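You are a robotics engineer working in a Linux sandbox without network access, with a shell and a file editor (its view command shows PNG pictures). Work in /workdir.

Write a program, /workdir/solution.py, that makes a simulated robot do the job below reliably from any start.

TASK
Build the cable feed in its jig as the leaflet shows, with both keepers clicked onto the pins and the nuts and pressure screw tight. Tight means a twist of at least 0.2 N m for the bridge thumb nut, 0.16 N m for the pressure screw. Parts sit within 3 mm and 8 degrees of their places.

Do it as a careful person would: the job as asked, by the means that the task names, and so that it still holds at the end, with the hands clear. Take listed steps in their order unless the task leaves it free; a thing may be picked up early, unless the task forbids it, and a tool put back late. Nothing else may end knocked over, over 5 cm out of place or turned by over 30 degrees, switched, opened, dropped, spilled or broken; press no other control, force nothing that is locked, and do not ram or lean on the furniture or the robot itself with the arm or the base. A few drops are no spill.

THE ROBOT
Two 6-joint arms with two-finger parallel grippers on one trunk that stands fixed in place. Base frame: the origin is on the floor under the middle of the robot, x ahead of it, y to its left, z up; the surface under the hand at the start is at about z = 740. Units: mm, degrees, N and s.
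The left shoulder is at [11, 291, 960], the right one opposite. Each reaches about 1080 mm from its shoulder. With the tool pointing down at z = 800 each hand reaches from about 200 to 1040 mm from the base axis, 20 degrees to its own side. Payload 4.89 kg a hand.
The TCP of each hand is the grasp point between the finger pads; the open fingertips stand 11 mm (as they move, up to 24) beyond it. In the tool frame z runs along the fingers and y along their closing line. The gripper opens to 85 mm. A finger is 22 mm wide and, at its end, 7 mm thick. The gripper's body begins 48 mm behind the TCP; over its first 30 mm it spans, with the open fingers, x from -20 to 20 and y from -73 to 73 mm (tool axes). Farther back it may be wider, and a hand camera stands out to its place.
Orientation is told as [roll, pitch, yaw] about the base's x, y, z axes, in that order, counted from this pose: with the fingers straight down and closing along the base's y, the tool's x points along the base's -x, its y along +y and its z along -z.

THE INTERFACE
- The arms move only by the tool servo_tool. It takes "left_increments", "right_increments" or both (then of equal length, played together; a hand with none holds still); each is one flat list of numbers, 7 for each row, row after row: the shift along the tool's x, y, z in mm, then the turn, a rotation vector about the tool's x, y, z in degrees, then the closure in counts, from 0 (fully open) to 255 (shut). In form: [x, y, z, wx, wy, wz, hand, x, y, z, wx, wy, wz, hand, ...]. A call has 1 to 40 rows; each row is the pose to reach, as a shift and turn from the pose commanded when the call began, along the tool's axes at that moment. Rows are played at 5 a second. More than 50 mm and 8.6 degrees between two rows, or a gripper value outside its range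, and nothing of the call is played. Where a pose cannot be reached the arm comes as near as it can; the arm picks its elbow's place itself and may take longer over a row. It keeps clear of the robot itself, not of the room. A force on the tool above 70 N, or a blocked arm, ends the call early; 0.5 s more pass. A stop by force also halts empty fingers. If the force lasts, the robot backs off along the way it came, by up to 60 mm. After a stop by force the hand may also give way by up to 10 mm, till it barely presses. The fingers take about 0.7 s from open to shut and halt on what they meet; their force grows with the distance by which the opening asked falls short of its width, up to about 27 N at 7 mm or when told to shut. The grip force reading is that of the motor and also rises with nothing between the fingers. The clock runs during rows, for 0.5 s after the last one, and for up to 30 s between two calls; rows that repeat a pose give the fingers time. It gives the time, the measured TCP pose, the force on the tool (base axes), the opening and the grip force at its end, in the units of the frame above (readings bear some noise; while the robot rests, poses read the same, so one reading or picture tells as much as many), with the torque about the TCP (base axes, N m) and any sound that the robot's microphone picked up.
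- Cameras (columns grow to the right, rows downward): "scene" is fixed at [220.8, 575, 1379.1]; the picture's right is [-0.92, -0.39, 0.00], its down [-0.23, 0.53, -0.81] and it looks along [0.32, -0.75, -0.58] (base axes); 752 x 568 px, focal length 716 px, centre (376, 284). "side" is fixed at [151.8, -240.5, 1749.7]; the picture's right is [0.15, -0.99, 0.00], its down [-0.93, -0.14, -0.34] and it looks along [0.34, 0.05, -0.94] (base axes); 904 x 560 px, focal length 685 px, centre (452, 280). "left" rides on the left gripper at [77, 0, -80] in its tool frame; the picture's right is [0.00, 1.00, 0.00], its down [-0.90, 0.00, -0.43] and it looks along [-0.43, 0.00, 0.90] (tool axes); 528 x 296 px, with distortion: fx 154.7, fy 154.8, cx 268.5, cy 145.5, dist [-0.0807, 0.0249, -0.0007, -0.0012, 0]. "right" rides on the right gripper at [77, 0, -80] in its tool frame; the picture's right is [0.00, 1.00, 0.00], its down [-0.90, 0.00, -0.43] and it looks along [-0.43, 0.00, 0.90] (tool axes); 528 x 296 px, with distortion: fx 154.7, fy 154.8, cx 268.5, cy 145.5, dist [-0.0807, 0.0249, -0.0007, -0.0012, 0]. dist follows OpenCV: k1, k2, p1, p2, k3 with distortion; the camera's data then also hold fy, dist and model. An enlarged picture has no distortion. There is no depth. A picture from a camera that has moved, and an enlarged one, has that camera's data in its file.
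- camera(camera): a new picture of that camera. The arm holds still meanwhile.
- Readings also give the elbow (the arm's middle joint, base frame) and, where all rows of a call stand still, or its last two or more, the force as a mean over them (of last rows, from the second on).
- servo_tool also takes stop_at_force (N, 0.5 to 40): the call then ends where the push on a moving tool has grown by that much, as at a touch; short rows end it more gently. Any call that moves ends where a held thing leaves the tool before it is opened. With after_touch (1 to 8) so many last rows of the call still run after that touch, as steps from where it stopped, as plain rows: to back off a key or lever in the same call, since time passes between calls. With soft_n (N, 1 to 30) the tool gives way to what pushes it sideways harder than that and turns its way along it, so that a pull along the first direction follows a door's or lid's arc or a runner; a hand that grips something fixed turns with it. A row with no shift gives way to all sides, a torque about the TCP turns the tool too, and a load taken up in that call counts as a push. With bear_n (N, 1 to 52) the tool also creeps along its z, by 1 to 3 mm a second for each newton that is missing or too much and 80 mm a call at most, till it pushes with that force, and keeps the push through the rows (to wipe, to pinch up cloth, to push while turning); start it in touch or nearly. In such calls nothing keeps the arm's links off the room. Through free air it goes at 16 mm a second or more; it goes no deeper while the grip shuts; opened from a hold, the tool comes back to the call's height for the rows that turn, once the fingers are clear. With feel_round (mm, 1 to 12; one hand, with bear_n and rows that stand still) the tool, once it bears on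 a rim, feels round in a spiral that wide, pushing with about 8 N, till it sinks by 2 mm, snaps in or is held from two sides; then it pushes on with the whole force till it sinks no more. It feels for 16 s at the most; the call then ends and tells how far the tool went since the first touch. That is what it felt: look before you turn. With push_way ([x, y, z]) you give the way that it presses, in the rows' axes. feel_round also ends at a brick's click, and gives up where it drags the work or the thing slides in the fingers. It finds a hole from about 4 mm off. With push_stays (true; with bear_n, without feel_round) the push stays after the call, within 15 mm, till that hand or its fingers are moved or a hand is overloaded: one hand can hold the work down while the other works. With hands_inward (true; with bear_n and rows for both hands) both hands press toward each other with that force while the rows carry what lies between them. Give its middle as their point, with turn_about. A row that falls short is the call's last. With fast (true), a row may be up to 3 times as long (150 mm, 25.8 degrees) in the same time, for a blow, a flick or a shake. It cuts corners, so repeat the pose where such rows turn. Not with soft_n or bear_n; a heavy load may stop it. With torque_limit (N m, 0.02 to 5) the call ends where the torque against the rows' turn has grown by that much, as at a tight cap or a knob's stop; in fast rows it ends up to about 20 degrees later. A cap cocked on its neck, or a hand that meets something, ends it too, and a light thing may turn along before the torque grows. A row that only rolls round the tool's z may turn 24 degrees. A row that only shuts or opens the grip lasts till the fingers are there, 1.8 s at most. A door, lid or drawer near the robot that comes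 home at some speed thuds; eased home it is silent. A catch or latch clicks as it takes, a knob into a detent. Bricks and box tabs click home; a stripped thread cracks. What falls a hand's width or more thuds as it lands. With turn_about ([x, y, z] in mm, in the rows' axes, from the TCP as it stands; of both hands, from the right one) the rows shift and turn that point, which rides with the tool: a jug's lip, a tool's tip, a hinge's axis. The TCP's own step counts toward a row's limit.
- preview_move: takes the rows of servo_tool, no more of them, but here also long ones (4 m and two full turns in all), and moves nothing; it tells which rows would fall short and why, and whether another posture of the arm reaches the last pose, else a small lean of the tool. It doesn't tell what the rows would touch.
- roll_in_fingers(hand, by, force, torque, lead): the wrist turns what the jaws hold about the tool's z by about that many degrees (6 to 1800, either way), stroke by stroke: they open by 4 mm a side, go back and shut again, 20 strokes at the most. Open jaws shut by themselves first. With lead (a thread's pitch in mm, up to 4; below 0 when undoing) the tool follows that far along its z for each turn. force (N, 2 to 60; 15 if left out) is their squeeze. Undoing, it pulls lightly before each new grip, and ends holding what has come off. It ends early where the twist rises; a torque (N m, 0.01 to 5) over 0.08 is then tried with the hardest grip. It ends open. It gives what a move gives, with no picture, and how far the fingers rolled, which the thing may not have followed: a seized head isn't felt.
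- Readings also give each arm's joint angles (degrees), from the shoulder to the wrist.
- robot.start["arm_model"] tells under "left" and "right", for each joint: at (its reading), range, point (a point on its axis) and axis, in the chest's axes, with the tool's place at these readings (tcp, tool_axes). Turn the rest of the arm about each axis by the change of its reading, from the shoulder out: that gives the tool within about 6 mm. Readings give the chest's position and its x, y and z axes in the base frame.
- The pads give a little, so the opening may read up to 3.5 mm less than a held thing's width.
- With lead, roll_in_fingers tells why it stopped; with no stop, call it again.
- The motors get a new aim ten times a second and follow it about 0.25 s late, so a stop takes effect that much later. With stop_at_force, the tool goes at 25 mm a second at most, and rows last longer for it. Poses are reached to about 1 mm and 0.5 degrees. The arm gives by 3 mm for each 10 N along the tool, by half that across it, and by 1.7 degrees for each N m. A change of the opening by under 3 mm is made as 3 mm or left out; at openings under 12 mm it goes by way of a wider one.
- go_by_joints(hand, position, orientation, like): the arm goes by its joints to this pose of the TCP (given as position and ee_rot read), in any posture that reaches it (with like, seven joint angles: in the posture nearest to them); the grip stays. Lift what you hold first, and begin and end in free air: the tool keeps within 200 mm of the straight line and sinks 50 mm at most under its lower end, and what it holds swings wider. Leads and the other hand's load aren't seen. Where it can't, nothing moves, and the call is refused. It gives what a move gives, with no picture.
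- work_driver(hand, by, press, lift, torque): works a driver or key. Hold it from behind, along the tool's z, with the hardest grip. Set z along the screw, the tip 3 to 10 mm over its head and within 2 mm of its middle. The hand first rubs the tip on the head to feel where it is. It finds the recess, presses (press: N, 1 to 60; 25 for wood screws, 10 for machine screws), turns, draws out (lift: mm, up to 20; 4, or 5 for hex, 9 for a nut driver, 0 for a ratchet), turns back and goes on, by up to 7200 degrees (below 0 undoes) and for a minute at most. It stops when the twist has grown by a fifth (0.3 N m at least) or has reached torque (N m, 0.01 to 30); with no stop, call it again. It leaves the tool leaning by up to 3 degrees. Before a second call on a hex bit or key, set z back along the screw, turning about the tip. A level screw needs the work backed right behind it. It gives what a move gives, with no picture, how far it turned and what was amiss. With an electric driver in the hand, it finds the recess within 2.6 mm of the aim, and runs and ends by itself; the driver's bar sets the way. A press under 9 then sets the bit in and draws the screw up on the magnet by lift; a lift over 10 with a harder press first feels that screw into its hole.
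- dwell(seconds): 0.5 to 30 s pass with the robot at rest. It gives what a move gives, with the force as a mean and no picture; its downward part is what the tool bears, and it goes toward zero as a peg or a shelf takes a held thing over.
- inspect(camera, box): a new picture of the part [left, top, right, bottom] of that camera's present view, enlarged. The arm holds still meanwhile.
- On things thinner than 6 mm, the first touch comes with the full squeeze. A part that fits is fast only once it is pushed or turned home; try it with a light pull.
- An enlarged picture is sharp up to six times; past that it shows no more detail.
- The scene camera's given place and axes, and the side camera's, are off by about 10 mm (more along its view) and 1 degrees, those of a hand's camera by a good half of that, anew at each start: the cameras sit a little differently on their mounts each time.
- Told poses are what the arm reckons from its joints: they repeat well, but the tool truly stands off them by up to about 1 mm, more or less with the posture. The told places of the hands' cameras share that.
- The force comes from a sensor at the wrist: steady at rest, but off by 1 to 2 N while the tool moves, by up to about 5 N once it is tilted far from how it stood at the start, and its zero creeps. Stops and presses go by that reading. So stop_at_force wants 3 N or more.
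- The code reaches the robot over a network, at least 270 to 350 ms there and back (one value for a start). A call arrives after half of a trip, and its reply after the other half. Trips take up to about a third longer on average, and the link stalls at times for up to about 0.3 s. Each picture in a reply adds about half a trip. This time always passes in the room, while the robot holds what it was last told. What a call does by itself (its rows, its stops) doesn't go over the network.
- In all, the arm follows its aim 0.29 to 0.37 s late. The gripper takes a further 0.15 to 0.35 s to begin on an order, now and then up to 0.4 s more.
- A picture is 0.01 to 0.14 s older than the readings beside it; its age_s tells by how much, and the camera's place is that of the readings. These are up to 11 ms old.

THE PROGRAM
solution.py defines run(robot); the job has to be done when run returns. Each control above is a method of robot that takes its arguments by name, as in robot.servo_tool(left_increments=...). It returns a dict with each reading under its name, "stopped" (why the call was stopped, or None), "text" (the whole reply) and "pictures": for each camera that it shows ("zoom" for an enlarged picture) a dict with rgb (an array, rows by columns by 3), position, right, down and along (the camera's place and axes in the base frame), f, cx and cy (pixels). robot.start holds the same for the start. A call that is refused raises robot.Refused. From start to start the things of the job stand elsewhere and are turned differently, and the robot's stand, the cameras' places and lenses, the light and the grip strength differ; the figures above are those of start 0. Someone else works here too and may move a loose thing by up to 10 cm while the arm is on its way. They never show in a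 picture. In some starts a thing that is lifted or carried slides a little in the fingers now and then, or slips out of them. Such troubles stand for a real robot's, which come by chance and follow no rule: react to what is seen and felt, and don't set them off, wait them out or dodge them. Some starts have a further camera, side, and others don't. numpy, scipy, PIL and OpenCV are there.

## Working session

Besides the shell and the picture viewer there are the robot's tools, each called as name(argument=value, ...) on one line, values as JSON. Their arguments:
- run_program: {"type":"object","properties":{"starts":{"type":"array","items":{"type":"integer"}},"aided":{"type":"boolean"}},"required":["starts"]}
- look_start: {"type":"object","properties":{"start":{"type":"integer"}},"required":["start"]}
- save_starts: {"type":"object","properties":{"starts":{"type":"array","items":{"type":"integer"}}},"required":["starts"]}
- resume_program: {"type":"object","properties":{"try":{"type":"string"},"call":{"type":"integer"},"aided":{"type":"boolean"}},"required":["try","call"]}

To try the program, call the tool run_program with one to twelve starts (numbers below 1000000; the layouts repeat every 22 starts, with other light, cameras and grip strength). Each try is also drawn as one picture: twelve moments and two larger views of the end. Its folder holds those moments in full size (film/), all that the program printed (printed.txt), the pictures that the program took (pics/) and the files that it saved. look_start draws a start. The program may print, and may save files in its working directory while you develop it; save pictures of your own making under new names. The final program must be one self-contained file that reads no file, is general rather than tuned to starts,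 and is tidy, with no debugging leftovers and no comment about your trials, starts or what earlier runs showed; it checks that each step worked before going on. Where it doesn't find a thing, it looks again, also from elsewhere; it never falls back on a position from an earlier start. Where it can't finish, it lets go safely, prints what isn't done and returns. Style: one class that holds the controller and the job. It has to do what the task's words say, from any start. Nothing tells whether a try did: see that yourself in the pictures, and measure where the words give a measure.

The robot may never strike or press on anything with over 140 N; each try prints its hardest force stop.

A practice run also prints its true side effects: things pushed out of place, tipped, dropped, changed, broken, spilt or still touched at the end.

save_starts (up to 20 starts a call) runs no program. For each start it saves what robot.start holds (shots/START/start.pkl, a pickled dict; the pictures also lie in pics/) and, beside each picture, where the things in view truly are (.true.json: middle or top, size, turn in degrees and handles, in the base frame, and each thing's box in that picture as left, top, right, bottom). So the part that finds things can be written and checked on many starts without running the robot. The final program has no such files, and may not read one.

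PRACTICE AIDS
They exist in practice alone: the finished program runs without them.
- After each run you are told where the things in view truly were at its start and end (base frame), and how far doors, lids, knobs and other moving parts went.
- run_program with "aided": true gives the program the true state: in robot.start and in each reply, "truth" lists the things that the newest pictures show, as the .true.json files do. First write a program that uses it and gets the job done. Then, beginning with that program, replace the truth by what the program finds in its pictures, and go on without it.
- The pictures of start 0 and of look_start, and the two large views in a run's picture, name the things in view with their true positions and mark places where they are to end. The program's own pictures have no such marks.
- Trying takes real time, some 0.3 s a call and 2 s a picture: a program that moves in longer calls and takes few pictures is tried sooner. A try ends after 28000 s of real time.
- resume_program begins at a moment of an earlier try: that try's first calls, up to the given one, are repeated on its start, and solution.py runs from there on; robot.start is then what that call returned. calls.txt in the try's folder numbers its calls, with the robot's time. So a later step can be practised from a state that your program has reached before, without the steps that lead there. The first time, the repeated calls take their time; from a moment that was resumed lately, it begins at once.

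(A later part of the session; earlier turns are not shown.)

```bash
cd /workdir && cat src/d_search.py src/d_spot.py; cat dev/hook.py dev/h_job.py dev/sl.sh
```

```text
# ---------------------------------------------------------------- searching pictures for shapes

def coarse(view, point, grain):
    """The view shrunk to about `grain` mm a pixel at a point, with a map of its edges for each of eight normals."""
    shrink = max(1.0, grain * view.f / carry(inverse(view.eye), point)[2])
    width = 24 * round(view.size[0] / shrink / 24)
    if width not in view.smaller:
        k = width / view.size[0]
        rgb = cv2.resize(view.rgb, None, fx=k, fy=k, interpolation=cv2.INTER_AREA).astype(np.float32)
        down, right = np.gradient(np.log(cv2.GaussianBlur(rgb, (0, 0), 0.6) + 25), axis=(0, 1))
        maps = []
        for t in np.arange(8) * np.pi / 8:
            c, s = np.cos(t), np.sin(t)
            slope = np.linalg.norm(right * c + down * s, axis=2)
            step = np.round(np.array([s, c]) * 1.2).astype(int)
            crest = (slope >= np.roll(slope, step, (0, 1))) & (slope > np.roll(slope, -step, (0, 1)))
            slope = crest * np.maximum(slope - np.linalg.norm(down * c - right * s, axis=2), 0)
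            strength = (slope ** 2 / (slope ** 2 + EDGE_SLOPE ** 2)).astype(np.float32)
            maps.append(np.minimum(3 * cv2.GaussianBlur(strength, (0, 0), 1.2), 1)
                        - 2 * cv2.GaussianBlur(strength, (0, 0), 6))
        view.smaller[width] = Record(rgb=rgb, eye=view.eye, f=view.f * k, centre=(view.centre + 0.5) * k - 0.5,
                                     size=np.array(rgb.shape[1::-1]), edges=np.array(maps),
                                     colours=colour_names(rgb, view.wood))
    return view.smaller[width]


def rays(view, pixels):
    """Directions, in the camera's frame, of the rays through pixels."""
    return np.concatenate([(pixels - view.centre) / view.f, np.ones_like(pixels[..., :1])], -1)


def stencil(view, body, T, screens):
    """Where to read a view's maps for a body at a pose: map numbers, pixels, weights and a score to begin with.

    Maps 0 to 7 hold edges; map 8 holds the body's colour, which counts for it inside its outline and against it outside.
    """
    _, pixels, normals, length = seen_edges(view, body, T, screens)
    if len(pixels) < 8:
        return None
    layers = np.round(np.arctan2(normals[:, 1], normals[:, 0]) * 8 / np.pi).astype(int) % 8
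    beside = np.vstack([pixels + 2.2 * normals, pixels - 2.2 * normals])
    back = inverse(T)
    inside = np.isfinite(entry(body, back[:3, 3], rays(view, beside) @ back[:3, :3].T, 0))
    shares = np.where(inside, 1 / max(inside.sum(), 1), -1 / max((~inside).sum(), 1))
    plenty = (length.sum() / body.usual) ** 0.6
    return (np.r_[layers, np.full(len(beside), 8)], np.vstack([pixels, beside]),
            np.r_[plenty * length / length.sum(), COLOUR_WEIGHT * shares], 0.2 * (1 - plenty))


def search(views, body, poses, reach, colours=(), grain=1.0, screens=()):
    """Slides each pose level by up to `reach` and scores it on the views; gives (score, pose) pairs, the best first."""
    steps = np.arange(-int(reach / grain / 1.5), int(reach / grain / 1.5) + 1) * grain * 1.5
    shifts = np.stack(np.meshgrid(steps, steps, [0]), -1).reshape(-1, 3)
    scores = np.zeros((len(poses), len(shifts)))
    for view in views:
        view = coarse(view, poses[0][:3, 3], grain)
        colour = np.isin(view.colours, colours)
        border = int(3 * reach / grain) + 8
        maps = np.pad(np.concatenate([view.edges, colour[None]], dtype=np.float32), ((0, 0), (border, border), (border, border)))
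        strides = np.array([1, maps.shape[2]])
        back = inverse(view.eye)
        hiding = [(screen, back @ place) for screen, place in screens]
        for score, T in zip(scores, poses):
            marks = stencil(view, body, back @ T, hiding)
            if marks:
                layers, pixels, weights, base = marks
                moves = project(view, carry(back, T[:3, 3] + shifts)) - project(view, carry(back, T[:3, 3]))
                moves = np.clip(np.round(moves), 4 - border, border - 4).astype(int) @ strides
                spots = layers * maps[0].size + (np.round(pixels).astype(int) + border) @ strides
                score += (base + maps.ravel()[moves[:, None] + spots] @ weights) / len(views)
    found = [(score.max(), shifted(T, shifts[score.argmax()])) for score, T in zip(scores, poses)]
    return sorted(found, key=lambda pair: -pair[0])


def refine(views, body, T, slack, spreads, screens=(), axes=np.eye(3)):
    """Fits a body's pose to views, within a slack of shifts and turns along the axes; screens are (shape, pose) pairs.

    Gives the pose and the share of the body's edges that was found.
    """
    def moved(x):
        return pose(T[:3, 3] + axes @ x[:3], turn(axes @ x[3:]) @ T[:3, :3])

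    backs = [inverse(view.eye) for view in views]
    hiding = [[(screen, back @ place) for screen, place in [*screens, view.hand]] for view, back in zip(views, backs)]
    x, found, _ = fit_edges(views, body, lambda x: [back @ moved(x) for back in backs], np.zeros(6), slack, spreads, hiding)
    return moved(x), found


def from_above(view, xs, ys, z):
    """The view's colours laid on a level grid (rows along x), and where the view shows the grid at all."""
    points = np.stack(np.broadcast_arrays(xs[:, None], ys, z), -1)
    ahead = carry(inverse(view.eye), points)
    pixels = project(view, ahead)
    shown = (ahead[..., 2] > 1) & (pixels >= 0).all(-1) & (pixels <= view.size - 1).all(-1)
    return pixels, shown


def chroma(rgb):
    """Redness, blueness and brightness, as logarithms."""
    logs = np.log(np.asarray(rgb, np.float32) + 6)
    return np.stack([logs[..., 0] - logs[..., 1], logs[..., 2] - logs[..., 1], logs.mean(-1)], -1)


COLOUR_WEIGHT = 0.6
SHADES = {"wood": [(0, 0), (0.05, -0.08), (0.1, -0.14)], "mat": [(-0.35, 0.13), (-0.27, 0.08), (-0.16, 0.02)],
          "grey": [(-0.17, 0.3), (-0.1, 0.2)], "red": [(0.8, 0.05), (0.4, 0.15), (0.9, -0.2)],
          "copper": [(0.25, -0.3), (0.35, -0.5), (0.48, -0.65)], "blue": [(-0.7, 0.85), (-0.4, 0.65)],
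          "yellow": [(0.05, -0.38), (0.13, -0.6), (0.22, -0.9)]}


def colour_names(rgb, wood):
    """The name of each pixel's colour, judged against the board's wood."""
    colours = chroma(cv2.GaussianBlur(rgb, (0, 0), 0.6)) - wood
    names, shades = zip(*[(name, shade) for name, listed in SHADES.items() for shade in listed])
    named = np.array(names)[((colours[..., None, :2] - np.float32(shades)) ** 2).sum(-1).argmin(-1)]
    return np.where((named == "grey") & (colours[..., 2] < -0.55), "black", named)


def find_board(view):
    """The pose of the jig's frame, from the wooden board that stands out warm against the mat; None if it does not show."""
    cell, (x0, x1, y0, y1) = 4.0, BOARD
    below = view.eye[:3, 3] + view.eye[:3, 2] * (BOARD_HEIGHT - view.eye[2, 3]) / view.eye[2, 2]
    xs, ys = np.arange(-400, 401, cell), np.arange(-600, 601, cell)
    inner = np.ones((int((x1 - x0) / cell), int((y1 - y0) / cell)), np.float32)
    rim = 1 - np.pad(inner, 6)
    kernel = np.pad(inner, 6) / inner.sum() - rim / rim.sum()
    best = None
    for yaw in range(-24, 25, 3):
        frame = pose(below, turn(Z * yaw))
        pixels, shown = from_above(Record(**{**vars(view), "eye": inverse(frame) @ view.eye}), xs, ys, 0)
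        colours = sample(chroma(view.rgb), pixels)
        warmth = colours[..., 0] - 0.5 * colours[..., 1]
        warmth = np.where(shown & (warmth < 0.6), np.clip(warmth, -0.15, 0.3), 0).astype(np.float32)
        scores = cv2.filter2D(warmth, -1, kernel, borderType=cv2.BORDER_CONSTANT)
        i, j = np.unravel_index(scores.argmax(), scores.shape)
        if best is None or scores[i, j] > best.score:
            within = (np.abs(xs - xs[i]) < 110)[:, None] & (np.abs(ys - ys[j]) < 300) & shown
            best = Record(score=scores[i, j], wood=np.median(colours[within], 0),
                          pose=frame @ pose((xs[i] - (x0 + x1) / 2, ys[j] - (y0 + y1) / 2, 0)))
    return best if best.score > 0.12 else None


# ---------------------------------------------------------------- recognising loose parts

def ground(x, y):
    """The height of the board or the table."""
    return np.where((x > BOARD[0]) & (x < BOARD[1]) & (y > BOARD[2]) & (y < BOARD[3]), 0.0, TABLE_Z)


def alike(kind, A, B):
    """The angle between two poses of a part, but for the turns that leave it the same."""
    relative = A[:3, :3].T @ B[:3, :3]
    twins = kind.twins[:, :3, :3]
    if kind.axis is None:
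        return np.degrees(np.arccos(np.clip((np.einsum("nij,ij->n", twins, relative).max() - 1) / 2, -1, 1)))
    return np.degrees(np.arccos(np.clip((twins @ kind.axis @ (relative @ kind.axis)).max(), -1, 1)))


def resting_poses(kind):
    """The ways in which a part can lie on a level surface at the origin."""
    if not hasattr(kind, "lying"):
        kind.lying, step = [], 180 / np.ceil(kind.radius / 1.9)
        for up, yaw in itertools.product(kind.rests, np.arange(0, 360, step)):
            T = pose(R=turn(Z * yaw) @ swing(up, Z))
            if all(alike(kind, T, other) > 0.4 * step for other in kind.lying):
                kind.lying.append(shifted(T, -Z * carry(T, kind.body.skin)[:, 2].min()))
    return kind.lying


def float_of(kind, T):
    """How high a part at a pose stands over the ground."""
    points = carry(T, kind.body.skin)
    return (points[:, 2] - ground(points[:, 0], points[:, 1])).min()


def put_down(kind, T):
    """A seen pose, set exactly on the ground or in its holder if it nearly rests there."""
    R = T[:3, :3]
    if kind.axis is not None:
        axis = R @ kind.axis
        level = unit(np.cross(Z, axis + 1e-6 * X))
        R = np.roll(np.column_stack([axis, level, np.cross(axis, level)]), kind.axis.argmax(), 1)
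    for home in kind.homes:
        if gap(home, T)[0] < 5 and alike(kind, home, T) < 14:
            return pose((*T[:2, 3], home[2, 3]))
    up = max((R @ twin[:3, :3] @ unit(rest) for twin in kind.twins for rest in kind.rests), key=lambda up: up[2])
    T = pose(T[:3, 3], swing(up, Z) @ R if angle(up, Z) < 8 else R)
    return shifted(T, -Z * float_of(kind, T)) if abs(float_of(kind, T)) < 3 else T


def likeliest(finds):
    return max(finds, key=lambda find: find.score)


def finds_of(views, kind, poses, reach, grain, screens=()):
    """Searches for a part at and round some poses; gives a find for each, the best first."""
    return [Record(kind=kind, pose=T, score=score)
            for score, T in search(views, kind.outline, poses, reach, kind.colours, grain, screens)]


def settle(views, find, grain, screens=FIXTURES):
    """Fits a find that is nearly right to the edges in the views."""
    T, _ = refine(views, find.kind.body, find.pose, [8, 8, 8, 15, 15, 15], grain * np.array([3, 2, 1.5, 1]), screens)
    return finds_of(views, find.kind, [T], 0, grain, screens)[0]


def climb(views, find, grain):
    """Tilts, turns and lifts a find for as long as that makes it score better."""
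    twist = min(12, 300 / find.kind.radius)
    for _ in range(6):
        T = find.pose
        tries = [pose(T[:3, 3], turn(a * axis) @ T[:3, :3]) for axis in (X * 9, Y * 9, Z * twist / 2) for a in SIDES]
        tries += [shifted(T, a * Z * rise) for a in SIDES for rise in (3, 8)]
        better = finds_of(views, find.kind, tries, 4 * grain, grain)[0]
        if better.score < find.score + 0.005:
            break
        find = better
    return likeliest([find, settle(views, find, grain)])


def recognise(views, kind, spot, reach, grain, hints=()):
    """The likeliest find of a part that lies near a spot; hints are poses worth trying."""
    poses = [shifted(T, (*spot, ground(*spot))) for T in resting_poses(kind)]
    for outward in (X, -X, Y, -Y):
        if ground(*(spot + kind.radius * outward[:2])) < ground(*(spot - kind.radius * outward[:2])):
            poses += [shifted(T, (*spot, TABLE_Z - ground(*spot))) for T in resting_poses(kind)]
            for T, tilt in itertools.product(resting_poses(kind), (12, 24, 36)):
                T = pose((*spot, 0), turn(np.cross(Z, outward) * tilt) @ T[:3, :3])
                poses.append(shifted(T, -Z * float_of(kind, T)))
    leads = []
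    for find in finds_of(views, kind, poses, reach, grain):
        if len(leads) < 3 and all(alike(kind, find.pose, other.pose) > 25 for other in leads):
            leads.append(find)
    if leads[0].score > 0.35:
        leads = [climb(views, find, grain) for find in leads]
    for hint in [*hints, *kind.homes]:
        if np.linalg.norm(hint[:2, 3] - spot) < reach + 10:
            leads.append(settle(views, finds_of(views, kind, [hint], 5, grain, FIXTURES)[0], grain))
            leads[-1].score += 0.08
    return likeliest(leads)


def polish(views, find):
    """Fits a find closely to near views; the part is taken to rest squarely unless the views say otherwise."""
    kind = find.kind
    T, found = refine(views, kind.body, find.pose, [3, 3, 3, 8, 8, 8], FINE, FIXTURES)
    for tilt in (X * 9, X * -9, Y * 9, Y * -9) * (found < 0.75):
        start = pose(find.pose[:3, 3], turn(tilt) @ find.pose[:3, :3])
        T, found = max((T, found), refine(views, kind.body, start, [6, 6, 6, 12, 12, 12], (4, 3, 2, *FINE), FIXTURES),
                       key=lambda fit: fit[1])
    rested, kept = refine(views, kind.body, put_down(kind, T), [3, 3, 0.4, 0.3, 0.3, 5], (2, *FINE), FIXTURES)
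    return Record(kind=kind, pose=put_down(kind, rested) if kept > found - 0.08 else T, score=find.score, found=found)


def in_fingers(views, load, tool, screens):
    """Where the views show a held part, which may have slid and turned between the pads, and how well they show it."""
    kind, pads = load.kind, tool @ pose((finger_reach(load.width) - 6) * Z)
    expected, step = tool @ load.grip, min(8, 130 / kind.radius)
    slides = [pads @ nudge((0, 0, z, 0, tilt, 0)) @ inverse(pads) @ expected
              for z in np.arange(-4.5, 9.1, 1.5) for tilt in step * np.arange(-(27 // step), 27 // step + 1)]
    leads = finds_of(views, kind, [spun_like(kind, T, expected) for T in slides], 6, 0.7, screens)[:3]
    fits = [refine(views, kind.body, T, [2, 1, 2, 0.7, 4, 0.7], (1.8, *FINE), screens, tool[:3, :3])
            for T in [expected] + [lead.pose for lead in leads]]
    print("   fits", [round(f, 2) for _, f in fits], [round(lead.score, 2) for lead in leads])  # DEV
    return max([(fits[0][0], fits[0][1] + 0.02), *fits[1:]], key=lambda fit: fit[1])


def silhouette(view, body, T):
    """The pixels of a view that a body covers."""
    mask = np.zeros(view.size[::-1], np.uint8)
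    boxes = list(zip(body.low, body.high))
    for radius, centre, axis, half in body.rods:
        boxes.append([centre + a * np.where(np.eye(3)[axis], half, 0.9 * radius) for a in SIDES])
    for low, high in boxes:
        corners = carry(inverse(view.eye) @ T, list(itertools.product(*zip(low, high))))
        if corners[:, 2].min() > 10:
            cv2.fillConvexPoly(mask, cv2.convexHull(np.round(project(view, corners)).astype(np.int32)), 1)
    return mask


def disc(size):
    return cv2.getStructuringElement(cv2.MORPH_ELLIPSE, (int(size) | 1, int(size) | 1))


CELL = 3.0
GRID_X, GRID_Y = np.arange(-270, 301, CELL), np.arange(-480, 481, CELL)


def erase(views, body, T, colours):
    """Strikes a known thing's colours out of the survey views."""
    for view in views:
        view.free &= (cv2.dilate(silhouette(view, body, T), disc(5)) == 0) | ~np.isin(view.colours, colours)


def gather(views, masks, height, unseen=0.0):
    """The mean of the views' masks on the grid, at a height over the ground."""
    total, count = 0, 0
    for view, mask in zip(views, masks):
        pixels, shown = from_above(view, GRID_X, GRID_Y, ground(GRID_X[:, None], GRID_Y) + height)
        shown &= sample(view.hidden, pixels) == 0
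        total, count = total + shown * sample(mask.astype(np.float32), pixels), count + shown
    return np.where(count > 0, total / np.maximum(count, 1), unseen)


def keep_out(views):
    """The cells of the grid that are taken by large things beside the board, or lie beyond the table."""
    taken = gather(views, [~np.isin(view.colours, ("wood", "mat")) for view in views], 0, 1.0) > 0.5
    taken = (taken & (ground(GRID_X[:, None], GRID_Y) < 0)).astype(np.uint8)
    taken = binary_fill_holes(cv2.morphologyEx(taken, cv2.MORPH_CLOSE, disc(3))).astype(np.uint8)
    return cv2.morphologyEx(taken, cv2.MORPH_OPEN, disc(54 / CELL))


def on_table(taken):
    return taken * (GRID_X[:, None] > -190)


def leads_for(views, kind, taken, most):
    """Spots where the views show patches of a part's colours that nothing else explains."""
    heat = gather(views, [np.isin(view.colours, kind.colours) & view.free for view in views], 12).astype(np.float32)
    barred = (cv2.dilate(taken, disc(3)) > 0) | (cv2.blur(heat * on_table(taken), (13, 13)) > 0.06)
    heat = cv2.GaussianBlur(heat * ~barred, (0, 0), 0.35 * kind.radius / CELL)
    peaks = np.argwhere((heat == cv2.dilate(heat, disc(1.2 * kind.radius / CELL))) & (heat > 0.06))
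    peaks = peaks[np.argsort(-heat[tuple(peaks.T)])[:most]]
    return [np.array([GRID_X[i], GRID_Y[j]]) for i, j in peaks]


def best_views(views, spot, radius):
    """The three views that show a spot most directly."""
    def awkwardness(view):
        point = np.array([*spot, 10.0])
        ahead = carry(inverse(view.eye), point)
        pixel, room = project(view, ahead), min(radius, 30) * view.f / ahead[2]
        inside = (pixel > room).all() and (pixel < view.size - room).all()
        back = inverse(view.hand[1])
        clear = open_to(view.hand[0], carry(back, [point]), carry(back, view.eye[:3, 3]), 2)[0]
        return angle(view.eye[:3, 3] - point, Z) + 100 * (not (inside and clear))

    ranked = sorted(views, key=awkwardness)
    return ranked[:1] + [view for view in ranked[1:3] if awkwardness(view) < 100]


def overlap(a, b):
    """Whether two finds claim the same room."""
    return (gap(a.pose, b.pose)[0] < 12
            or clearance(carry(a.pose, a.kind.body.skin[::5]), [(b.kind.body, b.pose)]) < -4)


def take_stock(views, wanted, fitted):
    """Finds the wanted kinds of loose parts in survey views; gives them and the cells that large things take."""
    smalls = [coarse(view, view.point, 1.0) for view in views]
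    for small, view in zip(smalls, views):
        small.hidden = cv2.dilate(silhouette(small, *view.hand), disc(5))
        small.free = small.hidden == 0
    erase(smalls, JIG, np.eye(4), ("grey", "black", "red"))
    erase(smalls, HOLDERS, np.eye(4), ("grey",))
    for part in fitted:
        erase(smalls, part.kind.body, part.pose, part.kind.colours + ["grey", "black"])
    taken = keep_out(smalls)
    parts = []
    for group in LOOKALIKES:
        missing = [kind for kind in wanted if any(kind is other for other in group)]
        kinds = [kind for kind in group if any(kind is other for other in missing)]
        if not kinds:
            continue
        spots = [home[:2, 3] for kind in kinds for home in kind.homes]
        spots += [spot for spot in leads_for(smalls, kinds[0], taken, len(missing) + 2)
                  if all(np.linalg.norm(spot - home) > 9 for home in spots)]
        readings = [{kind.name: recognise(best_views(views, spot, kind.radius), kind, spot, 8 + 0.35 * kind.radius, 1.2)
                     for kind in kinds} for spot in spots]
        things, table = list(parts), []
        for reading in sorted(readings, key=lambda reading: -likeliest(reading.values()).score):
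            print("   ", [(f.kind.name, f.pose[:3, 3].round(), round(f.score, 2)) for f in reading.values()]) if VERBOSE else 0  # DEV
            if not any(overlap(likeliest(reading.values()), thing) for thing in things):
                things.append(likeliest(reading.values()))
                table.append([reading[kind.name] for kind in missing])
        scores = np.reshape([[find.score for find in row] for row in table], (-1, len(missing)))
        for i, j in zip(*linear_sum_assignment(np.maximum(scores, 0.6), maximize=True)):
            if scores[i, j] > 0.6:
                parts.append(table[i][j])
                parts[-1].pose = put_down(missing[j], parts[-1].pose)
                erase(smalls, missing[j].body, table[i][j].pose, missing[j].colours + ["grey", "black"])
    return parts, taken
VERBOSE = False  # DEV
import pickle, time, os, base64, zlib, traceback
np.set_printoptions(suppress=True, linewidth=250, precision=2, legacy='1.25')
KIND={k.name:k for k,_ in STEPS}
def slim(v):
    d={k:x for k,x in vars(v).items() if k not in('smooth','smaller','hand')}
    d['tool']=v.hand[1]; d['width']=v.width; return d
class Counter:
    def __init__(s,r): s.r=r; s.n=0; s.start=r.start; s.Refused=r.Refused
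    def __getattr__(s,k):
        f=getattr(s.r,k)
        def g(**a):
            s.n+=1; rep=f(**a)
            for l in rep.get('text','').splitlines():
                if any(w in l.lower() for w in('sound','click','thud','crack','heard')): print('  SOUND',s.n,l[:200])
            return rep
        return g
class Dev(CableFeed):
    n=0; tag=''
    def __init__(self,robot): CableFeed.__init__(self,Counter(robot))
    def look(self,hand,point,span):
        v=CableFeed.look(self,hand,point,span); v.width=round(self.width(hand)); v.who=hand.name; v.base=hand.base; v.lens=hand.lens
        import sys; who=sys._getframe(1).f_code.co_name
        v.name=f'v{self.n:03d}_{self.tag}_{who}'; self.n+=1
        v.held=(hand.load.kind.name,hand.load.grip,hand.load.width) if hand.load else None
        v.done=[(p.kind.name,p.pose) for p in self.fitted]
        if who not in('calibrate','find_bench'): pickle.dump(slim(v),open(v.name+'.pkl','wb'))
        return v
    def trace(self,hand,options):
        r=self.reply
        if r['stopped'] or options:
            print('  call',self.robot.n,hand.name,options,'at',self.tool(hand)[:3,3],'off aim',(self.tool(hand)-self.aimed(hand))[:3,3],'F',self.read(hand,'wrist_force'),'w',self.width(hand),'|',(r['stopped'] or '')[:90])
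    def sketch(self,v,*items,screens=()):
        im=v.rgb[:,:,::-1].copy(); back=inverse(v.eye); self.k=getattr(self,'k',0)+1
        for body,T in items:
            _,px,_,_=seen_edges(v,body,back@T,[(b,back@P) for b,P in [v.hand,*screens]])
            for p in px.round().astype(int): im[p[1],p[0]]=(0,255,0)
        cv2.putText(im,v.name,(3,13),0,0.45,(0,0,255),1)
        cv2.imwrite(f's{v.name[1:]}_{self.k%10}.jpg',im,[cv2.IMWRITE_JPEG_QUALITY,93])
    def save(self):
        pack=lambda L:[{**vars(p),'kind':p.kind.name} for p in L]
        hs=[{**vars(h),'optics':{**h.optics,'rgb':None},'load':None} for h in self.hands]
        st=dict(hands=hs,loose=pack(self.loose),fitted=pack(self.fitted),heights=self.heights.astype(np.int16),calls=self.robot.n,n=self.n)
        open(f'state{len(self.fitted):02d}.txt','w').write(base64.b64encode(zlib.compress(pickle.dumps(st))).decode())
    @classmethod
    def restore(cls,robot,text):
        st=pickle.loads(zlib.decompress(base64.b64decode(text)))
        j=cls.__new__(cls); j.robot=Counter(robot); j.robot.n=st['calls']; j.n=st['n']; j.heard=''
        j.hands=[Record(**h) for h in st['hands']]; j.left,j.right=j.hands
        for h in j.hands: h.optics['rgb']=np.zeros((296,528,3),np.uint8)
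        un=lambda L:[Record(**{**p,'kind':KIND[p['kind']]}) for p in L]
        j.loose,j.fitted,j.heights=un(st['loose']),un(st['fitted']),st['heights'].astype(np.float32)
        j.reply=j.robot.dwell(seconds=0.5)
        return j
_print=print
def print(*a): _print(*a,file=open('log.txt','a'))
def run(robot):
    j=Dev.restore(robot,STATE) if STATE else Dev(robot)
    t0=time.time()
    try:
        if not STATE: j.prepare()
        for kind,seat in STEPS[len(j.fitted):UNTIL]:
            j.reply=j.robot.dwell(seconds=0.5); j.save(); j.tag=f'{len(j.fitted):02d}'
            print('=== step',len(j.fitted),kind.name,'call',j.robot.n,'clock',j.reply['clock'],'real',round(time.time()-t0))
            j.step(kind,seat)
        j.reply=j.robot.dwell(seconds=0.5); j.save()
        print('=== end call',j.robot.n)
    except Exception:
        print(traceback.format_exc()); _print('FAILED at',len(j.fitted))
    j.withdraw()
#!/bin/bash
# sl.sh RUN step [maxinsert] [width]
awk -v s="=== step $2 " 'index($0,"=== ")==1{f=index($0,s)==1} f' runs/$1/log.txt | grep -v "^twin\|   fits\|^watch\|^  call\|^preview" | awk -v m=${3:-4} '/^insert/{n++; last=$0; if(n>m)next} !/^insert/{if(n>m)print "   ... "n" "last; n=0} 1' | cut -c1-${4:-170}
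```

```bash
cd /workdir && cat dev/h_guide.py; ls runs | tail -30; grep -n "feel" runs/018_*/log.txt | head -20 | cut -c1-330
```

```text
def sweep(j,hand,force,r,n=20,turns=2.5):
    A=j.aimed(hand); poses=[shifted(A,turn(Z*360*turns*k/n)@X*r*min(1,(k+1)/(n*0.6),(n-1-k)/2)) for k in range(n)]
    j.play(hand,poses,bear_n=force); j.ease(hand)
def run(robot):
    j=Dev.restore(robot,STATE); j.tag='08'
    j.trace=lambda *a:None
    try:
        kind,seat=STEPS[8]
        hand=j.take(kind)
        def feel(r,f):
            j.play(hand,[j.aimed(hand)]*3,bear_n=f,feel_round=r); print('    ',j.reply['stopped'],j.reply['text'].split('chest axes')[-1][55:].replace('\n',' | ')); j.ease(hand)
        S={'s3':lambda:sweep(j,hand,3,1.0),'s6':lambda:sweep(j,hand,6,1.0),'s6w':lambda:sweep(j,hand,6,1.5,30,4),'f1.5':lambda:feel(1.5,6),'f2.5':lambda:feel(2.5,6)}
        for off in ((0,0),(-.6,.3),(.8,.5),(-.3,-.9),(1.3,-.6),(0,1.3)):
            for name,s in S.items():
                goal=j.line_up(hand,seat); g=shifted(goal,(*off,0))
                j.move(hand,shifted(g,Z*17),4)
                j.move(hand,shifted(g,Z*7.5),1.5,stop_at_force=5)
                res=[round(j.shortfall(hand,goal),1)]; t0=j.reply['clock']
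                while len(res)<3 and res[-1]>12.5:
                    s(); res.append(round(j.shortfall(hand,goal),1))
                print('RESULT',off,name,res,(j.tool(hand)-goal)[:2,3],turn_of(j.tool(hand)@inverse(goal)),round(j.reply['clock']-t0,1))
                j.move(hand,shifted(j.aimed(hand),Z*(28-res[-1])),5); j.track(hand); j.check_load(hand)
    except Exception:
        print(traceback.format_exc()); _print('FAILED')
011_start19
011_start20
011_start3
011_start4
011_start9
012_start0
012_start3
012_start5
013_start0
014_start15
014_start19
014_start3
014_start4
014_start5
014_start9
015_start9
016_start0
017_start25
017_start26
017_start27
017_start28
017_start31
017_start33
017_start34
017_start36
017_start37
017_start40
017_start41
017_start42
018_start33
```

```bash
cd /workdir && for r in runs/017_*; do echo "## $r"; awk '/^=== step/{if(s!="")printf "%s:%d ",s,n; s=$3; n=0} /^insert/{n++} END{printf "%s:%d\n",s,n}' $r/log.txt; grep -E "Trouble" $r/log.txt | sort | uniq -c; done
```

```text
## runs/017_start25
0:1 1:1 2:1 3:1 4:1 5:1 6:1 7:1 8:1 9:1 10:1 11:1 12:1 13:1 14:1 15:1 16:1 17:1 18:1
## runs/017_start26
:0
## runs/017_start27
0:2 1:1 2:16
      1 Trouble: the axle pin is not in its place.
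      2 Trouble: the axle pin sticks.
      4 Trouble: the left hand was held up.
## runs/017_start28
0:1 1:1 2:1 3:1 4:1 5:1 6:1 7:1 8:1 9:4 10:1 11:1 12:1 13:1 14:1 15:1 16:1 17:1 18:1
      1 Trouble: the feed bridge is not in its place.
## runs/017_start31
:0
## runs/017_start33
0:1 1:1 2:1 3:1 4:1 5:1 6:1 7:1 8:34 9:33 10:1 11:1 12:1 13:1 14:1 15:1 16:1 17:1 18:1
      4 Trouble: the cable guide does not go in.
      1 Trouble: the roller yoke is no longer where it was.
## runs/017_start34
:0
## runs/017_start36
0:1 1:1 2:1 3:1 4:1 5:1 6:1 7:1 8:2 9:1 10:1 11:3 12:7 13:1 14:3 15:1 16:1 17:1 18:4
      1 Trouble: the post bushing is not in its place.
## runs/017_start37
:0
## runs/017_start40
0:1 1:1 2:1 3:1 4:1 5:1 6:1 7:1 8:39 9:26 10:1 11:1 12:1 13:1 14:1 15:1 16:1 17:1 18:1
      3 Trouble: the cable guide does not go in.
      1 Trouble: the lower roller is no longer where it was.
      1 Trouble: the post bushing is not in its place.
## runs/017_start41
0:72 1:16
      5 Trouble: no lower roller is in sight.
      4 Trouble: the lower roller does not go in.
      1 Trouble: the lower roller is no longer where it was.
      1 Trouble: the lower roller is not in its place.
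## runs/017_start42
0:16 1:1 2:1 3:1 4:1 5:1 6:1 7:1 8:4 9:17 10:1 11:1 12:1 13:1 14:1 15:1 16:1 17:2 18:3
      1 Trouble: the cable guide does not go in.
      1 Trouble: the roller hood slipped out of the fingers.
      1 Trouble: the thumb nut is not tight.
```

```bash
cd /workdir && grep -B2 -E "RESULT.*f[12]" runs/018_start33/log.txt | grep -v "^--\|in hand\|fits" | cut -c1-330; bash dev/sl.sh 017_start42 0 20 200
```

```text
     stopped in row 3 (left hand): it sank and bears again, or is held from two sides; the commanded pose is now the measured one topped in row 3 (left hand): it sank and bears again, or is held from two sides; the commanded pose is now the measured one
RESULT (0, 0) f1.5 [14.1, -0.4] [ 0.24 -0.  ] [-0.21 -0.05  0.15] 4.4
     stopped in row 3 (left hand): it sank and bears again, or is held from two sides; the commanded pose is now the measured one topped in row 3 (left hand): it sank and bears again, or is held from two sides; the commanded pose is now the measured one
RESULT (0, 0) f2.5 [14.6, 5.4] [-0.85  0.83] [-0.19 -0.49  0.4 ] 4.2
     stopped in row 3 (left hand): it sank and bears again, or is held from two sides; the commanded pose is now the measured one topped in row 3 (left hand): it sank and bears again, or is held from two sides; the commanded pose is now the measured one
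RESULT (-0.6, 0.3) f1.5 [14.7, 6.5] [ 0.76 -0.01] [0.51 0.49 0.15] 4.5
     stopped in row 3 (left hand): it sank and bears again, or is held from two sides; the commanded pose is now the measured one topped in row 3 (left hand): it sank and bears again, or is held from two sides; the commanded pose is now the measured one
RESULT (-0.6, 0.3) f2.5 [14.0, -0.6] [ 0.01 -0.55] [ 0.68 -0.15  0.13] 5.5
     stopped in row 3 (left hand): it sank and bears again, or is held from two sides; the commanded pose is now the measured one topped in row 3 (left hand): it sank and bears again, or is held from two sides; the commanded pose is now the measured one
RESULT (0.8, 0.5) f1.5 [14.2, 6.2] [0.02 0.2 ] [-0.32 -0.23  0.43] 5.3
     stopped in row 3 (left hand): it sank and bears again, or is held from two sides; the commanded pose is now the measured one topped in row 3 (left hand): it sank and bears again, or is held from two sides; the commanded pose is now the measured one
RESULT (0.8, 0.5) f2.5 [14.7, -0.6] [ 3.28 -0.96] [ 0.47  0.36 -0.01] 5.0
     stopped in row 3 (left hand): it sank and bears again, or is held from two sides; the commanded pose is now the measured one topped in row 3 (left hand): it sank and bears again, or is held from two sides; the commanded pose is now the measured one
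RESULT (-0.3, -0.9) f1.5 [14.7, 6.7] [ 0.52 -0.53] [0.39 0.11 0.18] 4.6
     stopped in row 3 (left hand): it sank and bears again, or is held from two sides; the commanded pose is now the measured one topped in row 3 (left hand): it sank and bears again, or is held from two sides; the commanded pose is now the measured one
RESULT (-0.3, -0.9) f2.5 [14.9, -0.1] [2.91 0.52] [0.12 0.19 0.43] 7.1
     stopped in row 3 (left hand): it sank and bears again, or is held from two sides; the commanded pose is now the measured one topped in row 3 (left hand): it sank and bears again, or is held from two sides; the commanded pose is now the measured one
RESULT (1.3, -0.6) f1.5 [14.4, 6.1] [-0.07 -0.39] [-0.16 -0.43 -0.19] 5.8
     stopped in row 3 (left hand): it sank and bears again, or is held from two sides; the commanded pose is now the measured one topped in row 3 (left hand): it sank and bears again, or is held from two sides; the commanded pose is now the measured one
RESULT (1.3, -0.6) f2.5 [14.4, 6.2] [-0.77 -1.15] [ 0.64 -0.69  0.89] 5.9
     None 
     None .0001, 1.0]]
RESULT (0, 1.3) f1.5 [14.9, 14.4, 14.4] [-0.21 -1.63] [ 0.02 -0.37 -0.15] 37.5
     stopped in row 3 (left hand): it sank and bears again, or is held from two sides; the commanded pose is now the measured one topped in row 3 (left hand): it sank and bears again, or is held from two sides; the commanded pose is now the measured one
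RESULT (0, 1.3) f2.5 [14.2, -0.9] [0.26 0.42] [-0.42 -0.04 -0.08] 5.0
=== step 0 lower roller call 53 clock 111.3 real 1137
examine lower roller -> lower roller [-186.98   88.      0.84] [0. 0. 1.] 0.88 0.69
plan left fit 0.2 34 [-186.98   88.     31.86    0.      0.      0.    -12.44]
last look 0.81 0.8 [-0.01 -0.43  0.05] [ 0.   -0.    0.35]
clasp lower roller 20 20.0
jig seen left 0.0 [0. 0. 0.] [0. 0. 0.]
jig seen right 0.88 [-0.47 -0.06  0.11] [-0.    0.01  0.1 ]
in hand 0.85 [-2.89 -2.92  2.09] [-0.02  0.   -0.15]
insert [0. 0. 0.] [ 0.44  0.45 29.63] [ 0.14 -0.1   0.08]
insert [1.34 0.45 0.  ] [ 1.24 -0.05 29.23] [-0.26  0.2   0.08]
insert [-0.46  0.45  0.  ] [-0.56  0.74 29.43] [ 0.14 -0.    0.08]
insert [0.89 1.22 0.  ] [ 0.54  1.14 29.13] [ 0.14 -0.    0.08]
insert [-0.01 -0.33  0.  ] [-0.06  0.44 29.33] [ 0.24 -0.   -0.42]
insert [-0.01  1.22  0.  ] [ 0.04  0.34 29.23] [-0.46 -0.2   0.08]
insert [ 0.89 -0.33  0.  ] [ 1.04 -0.45 29.43] [0.24 0.1  0.08]
insert [2.   1.35 0.  ] [ 2.14  1.75 29.03] [-0.26  0.3   0.08]
insert [1.06 2.14 0.  ] [ 1.34  1.75 29.33] [ 0.04 -0.3   0.08]
insert [-0.17  2.14  0.  ] [-0.36  2.54 29.43] [ 0.24  0.1  -0.42]
insert [-1.12  1.35  0.  ] [-0.76  1.84 29.43] [-0.26 -0.    0.18]
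insert [-1.33  0.13  0.  ] [-1.66 -0.26 29.44] [-0.26 -0.    0.18]
insert [-0.71 -0.93  0.  ] [-0.66 -0.76 29.43] [ 0.24 -0.3   0.18]
insert [ 0.44 -1.35  0.  ] [ 0.84 -1.45 29.23] [-0.06  0.3  -0.22]
insert [ 1.6  -0.93  0.  ] [ 0.94 -1.35 29.23] [ 0.34  0.1  -0.22]
insert [2.21 0.13 0.  ] [ 2.61 -0.08  8.03] [-0.26 -0.1   0.28]
seated lower roller 0.75 0.41 [-0.29 -0.15 -1.35] [-0.   -0.06 -0.25]
seated lower roller 0.76 0.4 [-0.68 -0.16 -1.37] [-0.    1.02  0.05]
```

```bash
cd /workdir && for s in 16 17 18; do bash dev/sl.sh 017_start42 $s 4 330; done; grep -h "^rolled" runs/017_start{25,28,33,36,40}/log.txt | cut -c1-60,130-300 | head -50
```

```text
=== step 16 thumb nut call 636 clock 1430.0 real 2309
examine thumb nut -> thumb nut [  32.42 -145.37    8.  ] [-0.  0.  1.] 1.33 0.82
plan right fit 1.6 40 [  32.42 -145.37   28.71    0.      0.      0.     96.86]
last look 1.3 0.9 [ 0.06  0.22 -0.04] [0.02 0.01 0.  ]
clasp thumb nut 26 26.0
jig seen right 0.83 [0.32 0.15 0.04] [-0.02  0.03  0.01]
jig seen left 0.85 [0.48 0.47 0.06] [-0.03 -0.    0.03]
in hand 0.79 [-0.82 -0.19  0.03] [ 0.12 -0.09 -0.  ]
insert [0. 0. 0.] [ 0.12 -0.2   6.93] [ 0.08  0.11 -0.1 ]
rolled [-0.48  0.1   5.43] -120.08535064590404 39.2 : [[1.0, 0.0, 0.0], [0.0, 1.0, 0.0], [0.0, 0.0, 1.0]] | fingers rolled: 1020.0 | strokes: 7
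rolled [0.72 0.   3.13] -119.7852297549953 39.2 : [[1.0, 0.0, 0.0], [0.0, 1.0, 0.0], [0.0, 0.0, 1.0]] | fingers rolled: 900.0 | strokes: 6
rolled [0.52 0.2  3.13] 117.01374858387456 39.6 [1.0, 0.0, 0.0], [0.0, 1.0, 0.0], [0.0, 0.0, 1.0]] | fingers rolled: 536.0 | strokes: 8 | stopped: the twist at the wrist rose to the torque asked for
seated thumb nut 0.86 1.2 [ 0.38  0.29 -0.56] [0.02 0.02 0.  ]
seated thumb nut 0.86 1.2 [ 0.38  0.3  -0.56] [0.06 0.02 0.  ]
=== step 17 thumb nut call 669 clock 1698.5 real 2598
examine thumb nut -> thumb nut [  52.35 -326.95    8.  ] [ 0. -0.  1.] 1.36 0.85
plan right fit 0.0 40 [  52.35 -326.95   28.71    0.      0.      0.      0.79]
last look 1.26 0.89 [ 0.   -0.07 -0.04] [-0.   -0.03  0.  ]
clasp thumb nut 26 26.0
jig seen right 0.82 [0.19 0.23 0.07] [-0.    0.01 -0.07]
jig seen left 0.86 [0.5  0.06 0.07] [-0.03  0.01  0.01]
in hand 0.78 [-0.53 -0.29 -0.21] [-0.08  0.03 -0.  ]
insert [0. 0. 0.] [-0.49 -0.01  7.15] [-0.13  0.04 -0.02]
rolled [ 0.51 -0.11  4.35] -130.38605120534007 38.8 : [[1.0, 0.0, 0.0], [0.0, 1.0, 0.0], [0.0, 0.0, 1.0]] | fingers rolled: 1030.0 | strokes: 7
rolled [-0.09 -0.31  1.15] -130.08555884974191 38.8 : [[1.0, 0.0, 0.0], [0.0, 1.0, 0.0], [0.0, 0.0, 1.0]] | fingers rolled: 900.0 | strokes: 6
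rolled [-0.09 -0.21  0.75] 54.71443030665683 38.4 : [[1.0, 0.0, 0.0], [0.0, 1.0, 0.0], [0.0, 0.0, 1.0]] | fingers rolled: 535.0 | strokes: 8
rolled [ 0.01 -0.21  0.55] 113.61412645733608 38.4 : [[1.0, 0.0, 0.0], [0.0, 1.0, 0.0], [0.0, 0.0, 1.0]] | fingers rolled: 477.0 | strokes: 8
rolled [-0.69  0.29 -0.05] 22.61366979196723 38.4 : [[1.0, 0.0, 0.0], [0.0, 1.0, 0.0], [0.0, 0.0, 1.0]] | fingers rolled: 544.0 | strokes: 8
Trouble: the thumb nut is not tight.
seated thumb nut 0.88 1.24 [ 0.06  0.14 -0.45] [ 0.24 -0.04  0.  ]
seated thumb nut 0.88 1.24 [ 0.06  0.14 -0.45] [ 0.24 -0.04  0.  ]
plan right fit 0.0 40 [  0.05 -56.95 144.46   0.24  -0.04   0.     0.  ]
last look 1.21 0.9 [ 0.03 -0.02 -0.04] [-0.03 -0.01 -0.  ]
clasp thumb nut 26 25.6
insert [0. 0. 0.] [-0.26  0.33 -0.49] [ 0.05 -0.04  0.11]
rolled [-0.06  0.73 -1.59] -133.8855064216603 39.6 : [[1.0, 0.0, 0.0], [0.0, 1.0, 0.0], [0.0, 0.0, 1.0]] | fingers rolled: 671.0 | strokes: 7
rolled [-0.26  0.43 -1.69] 15.51426607918542 38.8 [1.0, 0.0, 0.0], [0.0, 1.0, 0.0], [0.0, 0.0, 1.0]] | fingers rolled: 204.0 | strokes: 5 | stopped: the twist at the wrist rose to the torque asked for
seated thumb nut 0.88 1.22 [ 0.   -0.08 -0.24] [0.3  0.13 0.  ]
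seated thumb nut 0.88 1.22 [ 0.   -0.08 -0.24] [0.3  0.13 0.  ]
=== step 18 pressure screw call 723 clock 2242.9 real 3218
examine pressure screw -> pressure screw [  -2.85 -298.1    34.56] [-0.01 -0.03  1.  ] 0.95 0.7
plan right fit 0.7 49 [  -2.33 -298.34   51.47    0.84    1.75    0.    -29.76]
last look 0.86 0.67 [ 0.18  0.42 -0.03] [ 0.01  0.03 -0.65]
clasp pressure screw 35 35.1
jig seen right 0.76 [0.03 0.14 0.04] [ 0.    0.   -0.02]
jig seen left 0.64 [ 0.73 -0.05 -0.  ] [-0.    0.   -0.05]
in hand 0.65 [ 0.37 -0.01 -0.16] [ 0.07 -0.69  0.05]
carrier seen 0.85 [  0.02   0.39 111.19] [-0.05  0.02 -0.2 ]
insert [0. 0. 0.] [ 0.12 -0.27 17.75] [ 0.07 -0.09  0.07]
insert [ 1.02 -0.27  0.  ] [ 1.32  0.23 19.15] [ 0.07 -0.19  0.07]
insert [-0.78 -0.27  0.  ] [-0.59 -0.27  7.45] [-0.13  0.51  0.07]
rolled [-0.69  0.02  4.95] -119.28557291999397 52.4 : [[1.0, 0.0, 0.0], [0.0, 1.0, 0.0], [0.0, 0.0, 1.0]] | fingers rolled: 1020.0 | strokes: 7
rolled [-0.69 -0.18  2.05] -119.28518843472446 52.4 : [[1.0, 0.0, 0.0], [0.0, 1.0, 0.0], [0.0, 0.0, 1.0]] | fingers rolled: 900.0 | strokes: 6
rolled [-0.19  0.52  1.45] 60.7136328515678 52.4 [1.0, 0.0, 0.0], [0.0, 1.0, 0.0], [0.0, 0.0, 1.0]] | fingers rolled: 227.0 | strokes: 4 | stopped: the twist at the wrist rose to the torque asked for
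seated pressure screw 0.66 0.69 [ 0.12  0.05 -0.04] [0.62 1.27 0.76]
seated pressure screw 0.66 0.69 [ 0.12  0.05 -0.04] [0.62 1.27 0.76]
rolled [ 0.43 -0.12  4.19] -119.35638122236212 38.3 : [[1.0,0 | strokes: 7
rolled [0.02 0.08 1.99] -118.7612265593397 38.3 : [[1.0, 0.0trokes: 6
rolled [ 0.12 -0.02  2.19] 11.143494727158128 38.9 [1.0, 0.0trokes: 5 | stopped: the twist at the wrist rose to the torque asked for
rolled [ 0.23 -0.76  2.39] -130.45820713372245 38.3 : [[1.0,0 | strokes: 7
rolled [ 1.13 -0.16  0.19] -130.25951340491918 38.3 : [[1.0, | strokes: 6
rolled [ 0.63 -0.36 -0.21] -20.958650144843066 39.3 [1.0, 0.strokes: 5 | stopped: the twist at the wrist rose to the torque asked for
rolled [-1.18  0.46  6.41] -120.25891434516542 52.5 : [[1.0,0 | strokes: 7
rolled [-1.48  0.26  4.11] -120.35885730803336 53.1 : [[1.0, | strokes: 6
rolled [-0.88 -0.54  3.91] 61.84030470634948 52.5 [1.0, 0.0,rokes: 4 | stopped: the twist at the wrist rose to the torque asked for
rolled [ 0.36 -0.41  4.03] -119.91820947912096 38.4 : [[1.0,0 | strokes: 7
rolled [ 0.46 -0.8   1.53] -119.52225053214653 38.4 : [[1.0, | strokes: 6
rolled [ 0.76 -0.2   0.83] 10.18168705150935 38.4 [1.0, 0.0,rokes: 4 | stopped: the twist at the wrist rose to the torque asked for
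rolled [ 0.79 -0.34  4.26] -129.81884638739592 38.7 : [[1.0,0 | strokes: 7
rolled [ 0.19 -0.44  1.96] -129.71877469400218 38.7 : [[1.0, | strokes: 6
rolled [ 0.28 -0.34  1.56] -4.3184491400052645 39.6 [1.0, 0.strokes: 4 | stopped: the twist at the wrist rose to the torque asked for
rolled [0.34 0.01 3.92] -119.4189635196379 51.9 : [[1.0, 0.0strokes: 7
rolled [ 0.04 -0.29  1.42] -119.21932864770216 51.9 : [[1.0, | strokes: 6
rolled [-0.26  0.11  1.62] 60.67518583390506 52.5 [1.0, 0.0,rokes: 4 | stopped: the twist at the wrist rose to the torque asked for
rolled [-0.67  0.28  4.59] -120.03928724387029 38.9 : [[1.0,0 | strokes: 7
rolled [-1.17 -0.32  2.49] -120.04136979562578 38.9 : [[1.0, | strokes: 6
rolled [-1.17  0.08  2.49] -1.2401319911160262 38.5 [1.0, 0.strokes: 4 | stopped: the twist at the wrist rose to the torque asked for
rolled [ 0.33 -0.07  5.  ] -139.7418135024504 38.5 : [[1.0,  | strokes: 7
rolled [ 0.13 -0.07  2.4 ] -139.84372523080083 38.5 : [[1.0, | strokes: 6
rolled [ 0.33 -0.17  1.9 ] 10.155322318754402 38.9 [1.0, 0.0trokes: 4 | stopped: the twist at the wrist rose to the torque asked for
rolled [-1.2  -0.62  4.58] -130.14048761031762 52.6 : [[1.0,0 | strokes: 7
rolled [-0.6  -0.32  2.98] -130.53865062865037 52.6 : [[1.0, | strokes: 6
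rolled [-0.4  -0.52  2.58] 3.050314590230699 52.6 [1.0, 0.0,rokes: 4 | stopped: the twist at the wrist rose to the torque asked for
rolled [-0.67 -0.57  3.88] -170.15594657188177 39.3 : [[1.0,0 | strokes: 7
rolled [ 0.22 -0.07  2.18] -170.25099623176484 38.3 : [[1.0, | strokes: 6
rolled [ 0.92 -0.17  1.38] 1.3439010990057536 38.3 [1.0, 0.0trokes: 4 | stopped: the twist at the wrist rose to the torque asked for
rolled [ 0.2  -0.79  4.28] -130.63571774698175 38.3 : [[1.0,0 | strokes: 7
rolled [ 0.   -0.19  1.98] -130.63632265196688 38.3 : [[1.0, | strokes: 6
rolled [-0.1  -0.09  1.08] 14.365276362329302 38.3 [1.0, 0.0trokes: 4 | stopped: the twist at the wrist rose to the torque asked for
rolled [-0.21  1.8   7.13] -120.14065541797392 52.1 : [[1.0,0 | strokes: 7
rolled [0.09 2.4  5.53] -119.94288539939483 52.1 : [[1.0, 0.strokes: 6
rolled [0.59 2.1  5.63] 61.945232081937405 52.5 [1.0, 0.0, 0kes: 4 | stopped: the twist at the wrist rose to the torque asked for
rolled [ 0.38 -0.26  4.03] -109.58778694445311 38.4 : [[1.0,0 | strokes: 7
rolled [ 0.68 -0.16  0.63] -109.38782161413394 38.4 : [[1.0, | strokes: 6
rolled [ 0.98 -0.16  0.13] -49.38810674589941 38.4 [1.0, 0.0trokes: 3 | stopped: the twist at the wrist rose to the torque asked for
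rolled [ 0.11 -0.47  4.11] -119.48732628264179 38.7 : [[1.0,0 | strokes: 7
rolled [ 0.51 -0.57  2.01] -119.18866210246038 39.7 : [[1.0, | strokes: 6
rolled [ 0.31 -0.67  2.21] 53.31078305182481 38.4 [1.0, 0.0,rokes: 4 | stopped: the twist at the wrist rose to the torque asked for
rolled [-0.06 -0.29  4.98] -120.08871972739284 52.5 : [[1.0,0 | strokes: 7
rolled [0.44 0.21 2.68] -119.58829840368116 52.5 : [[1.0, 0.strokes: 6
rolled [-0.26 -0.09  2.48] 61.41133709035349 52.5 [1.0, 0.0,rokes: 4 | stopped: the twist at the wrist rose to the torque asked for
```

```bash
cd /workdir; cat runs/017_start42/printed.txt | head; ls runs/017_start42 | grep -v "^[sv][0-9]"
```

```text
calls.txt
film
film.png
log.txt
pics
printed.txt
solution.py
state00.txt
state01.txt
state02.txt
state03.txt
state04.txt
state05.txt
state06.txt
state07.txt
state08.txt
state09.txt
state10.txt
state11.txt
state12.txt
state13.txt
state14.txt
state15.txt
state16.txt
state17.txt
state18.txt
state19.txt
```

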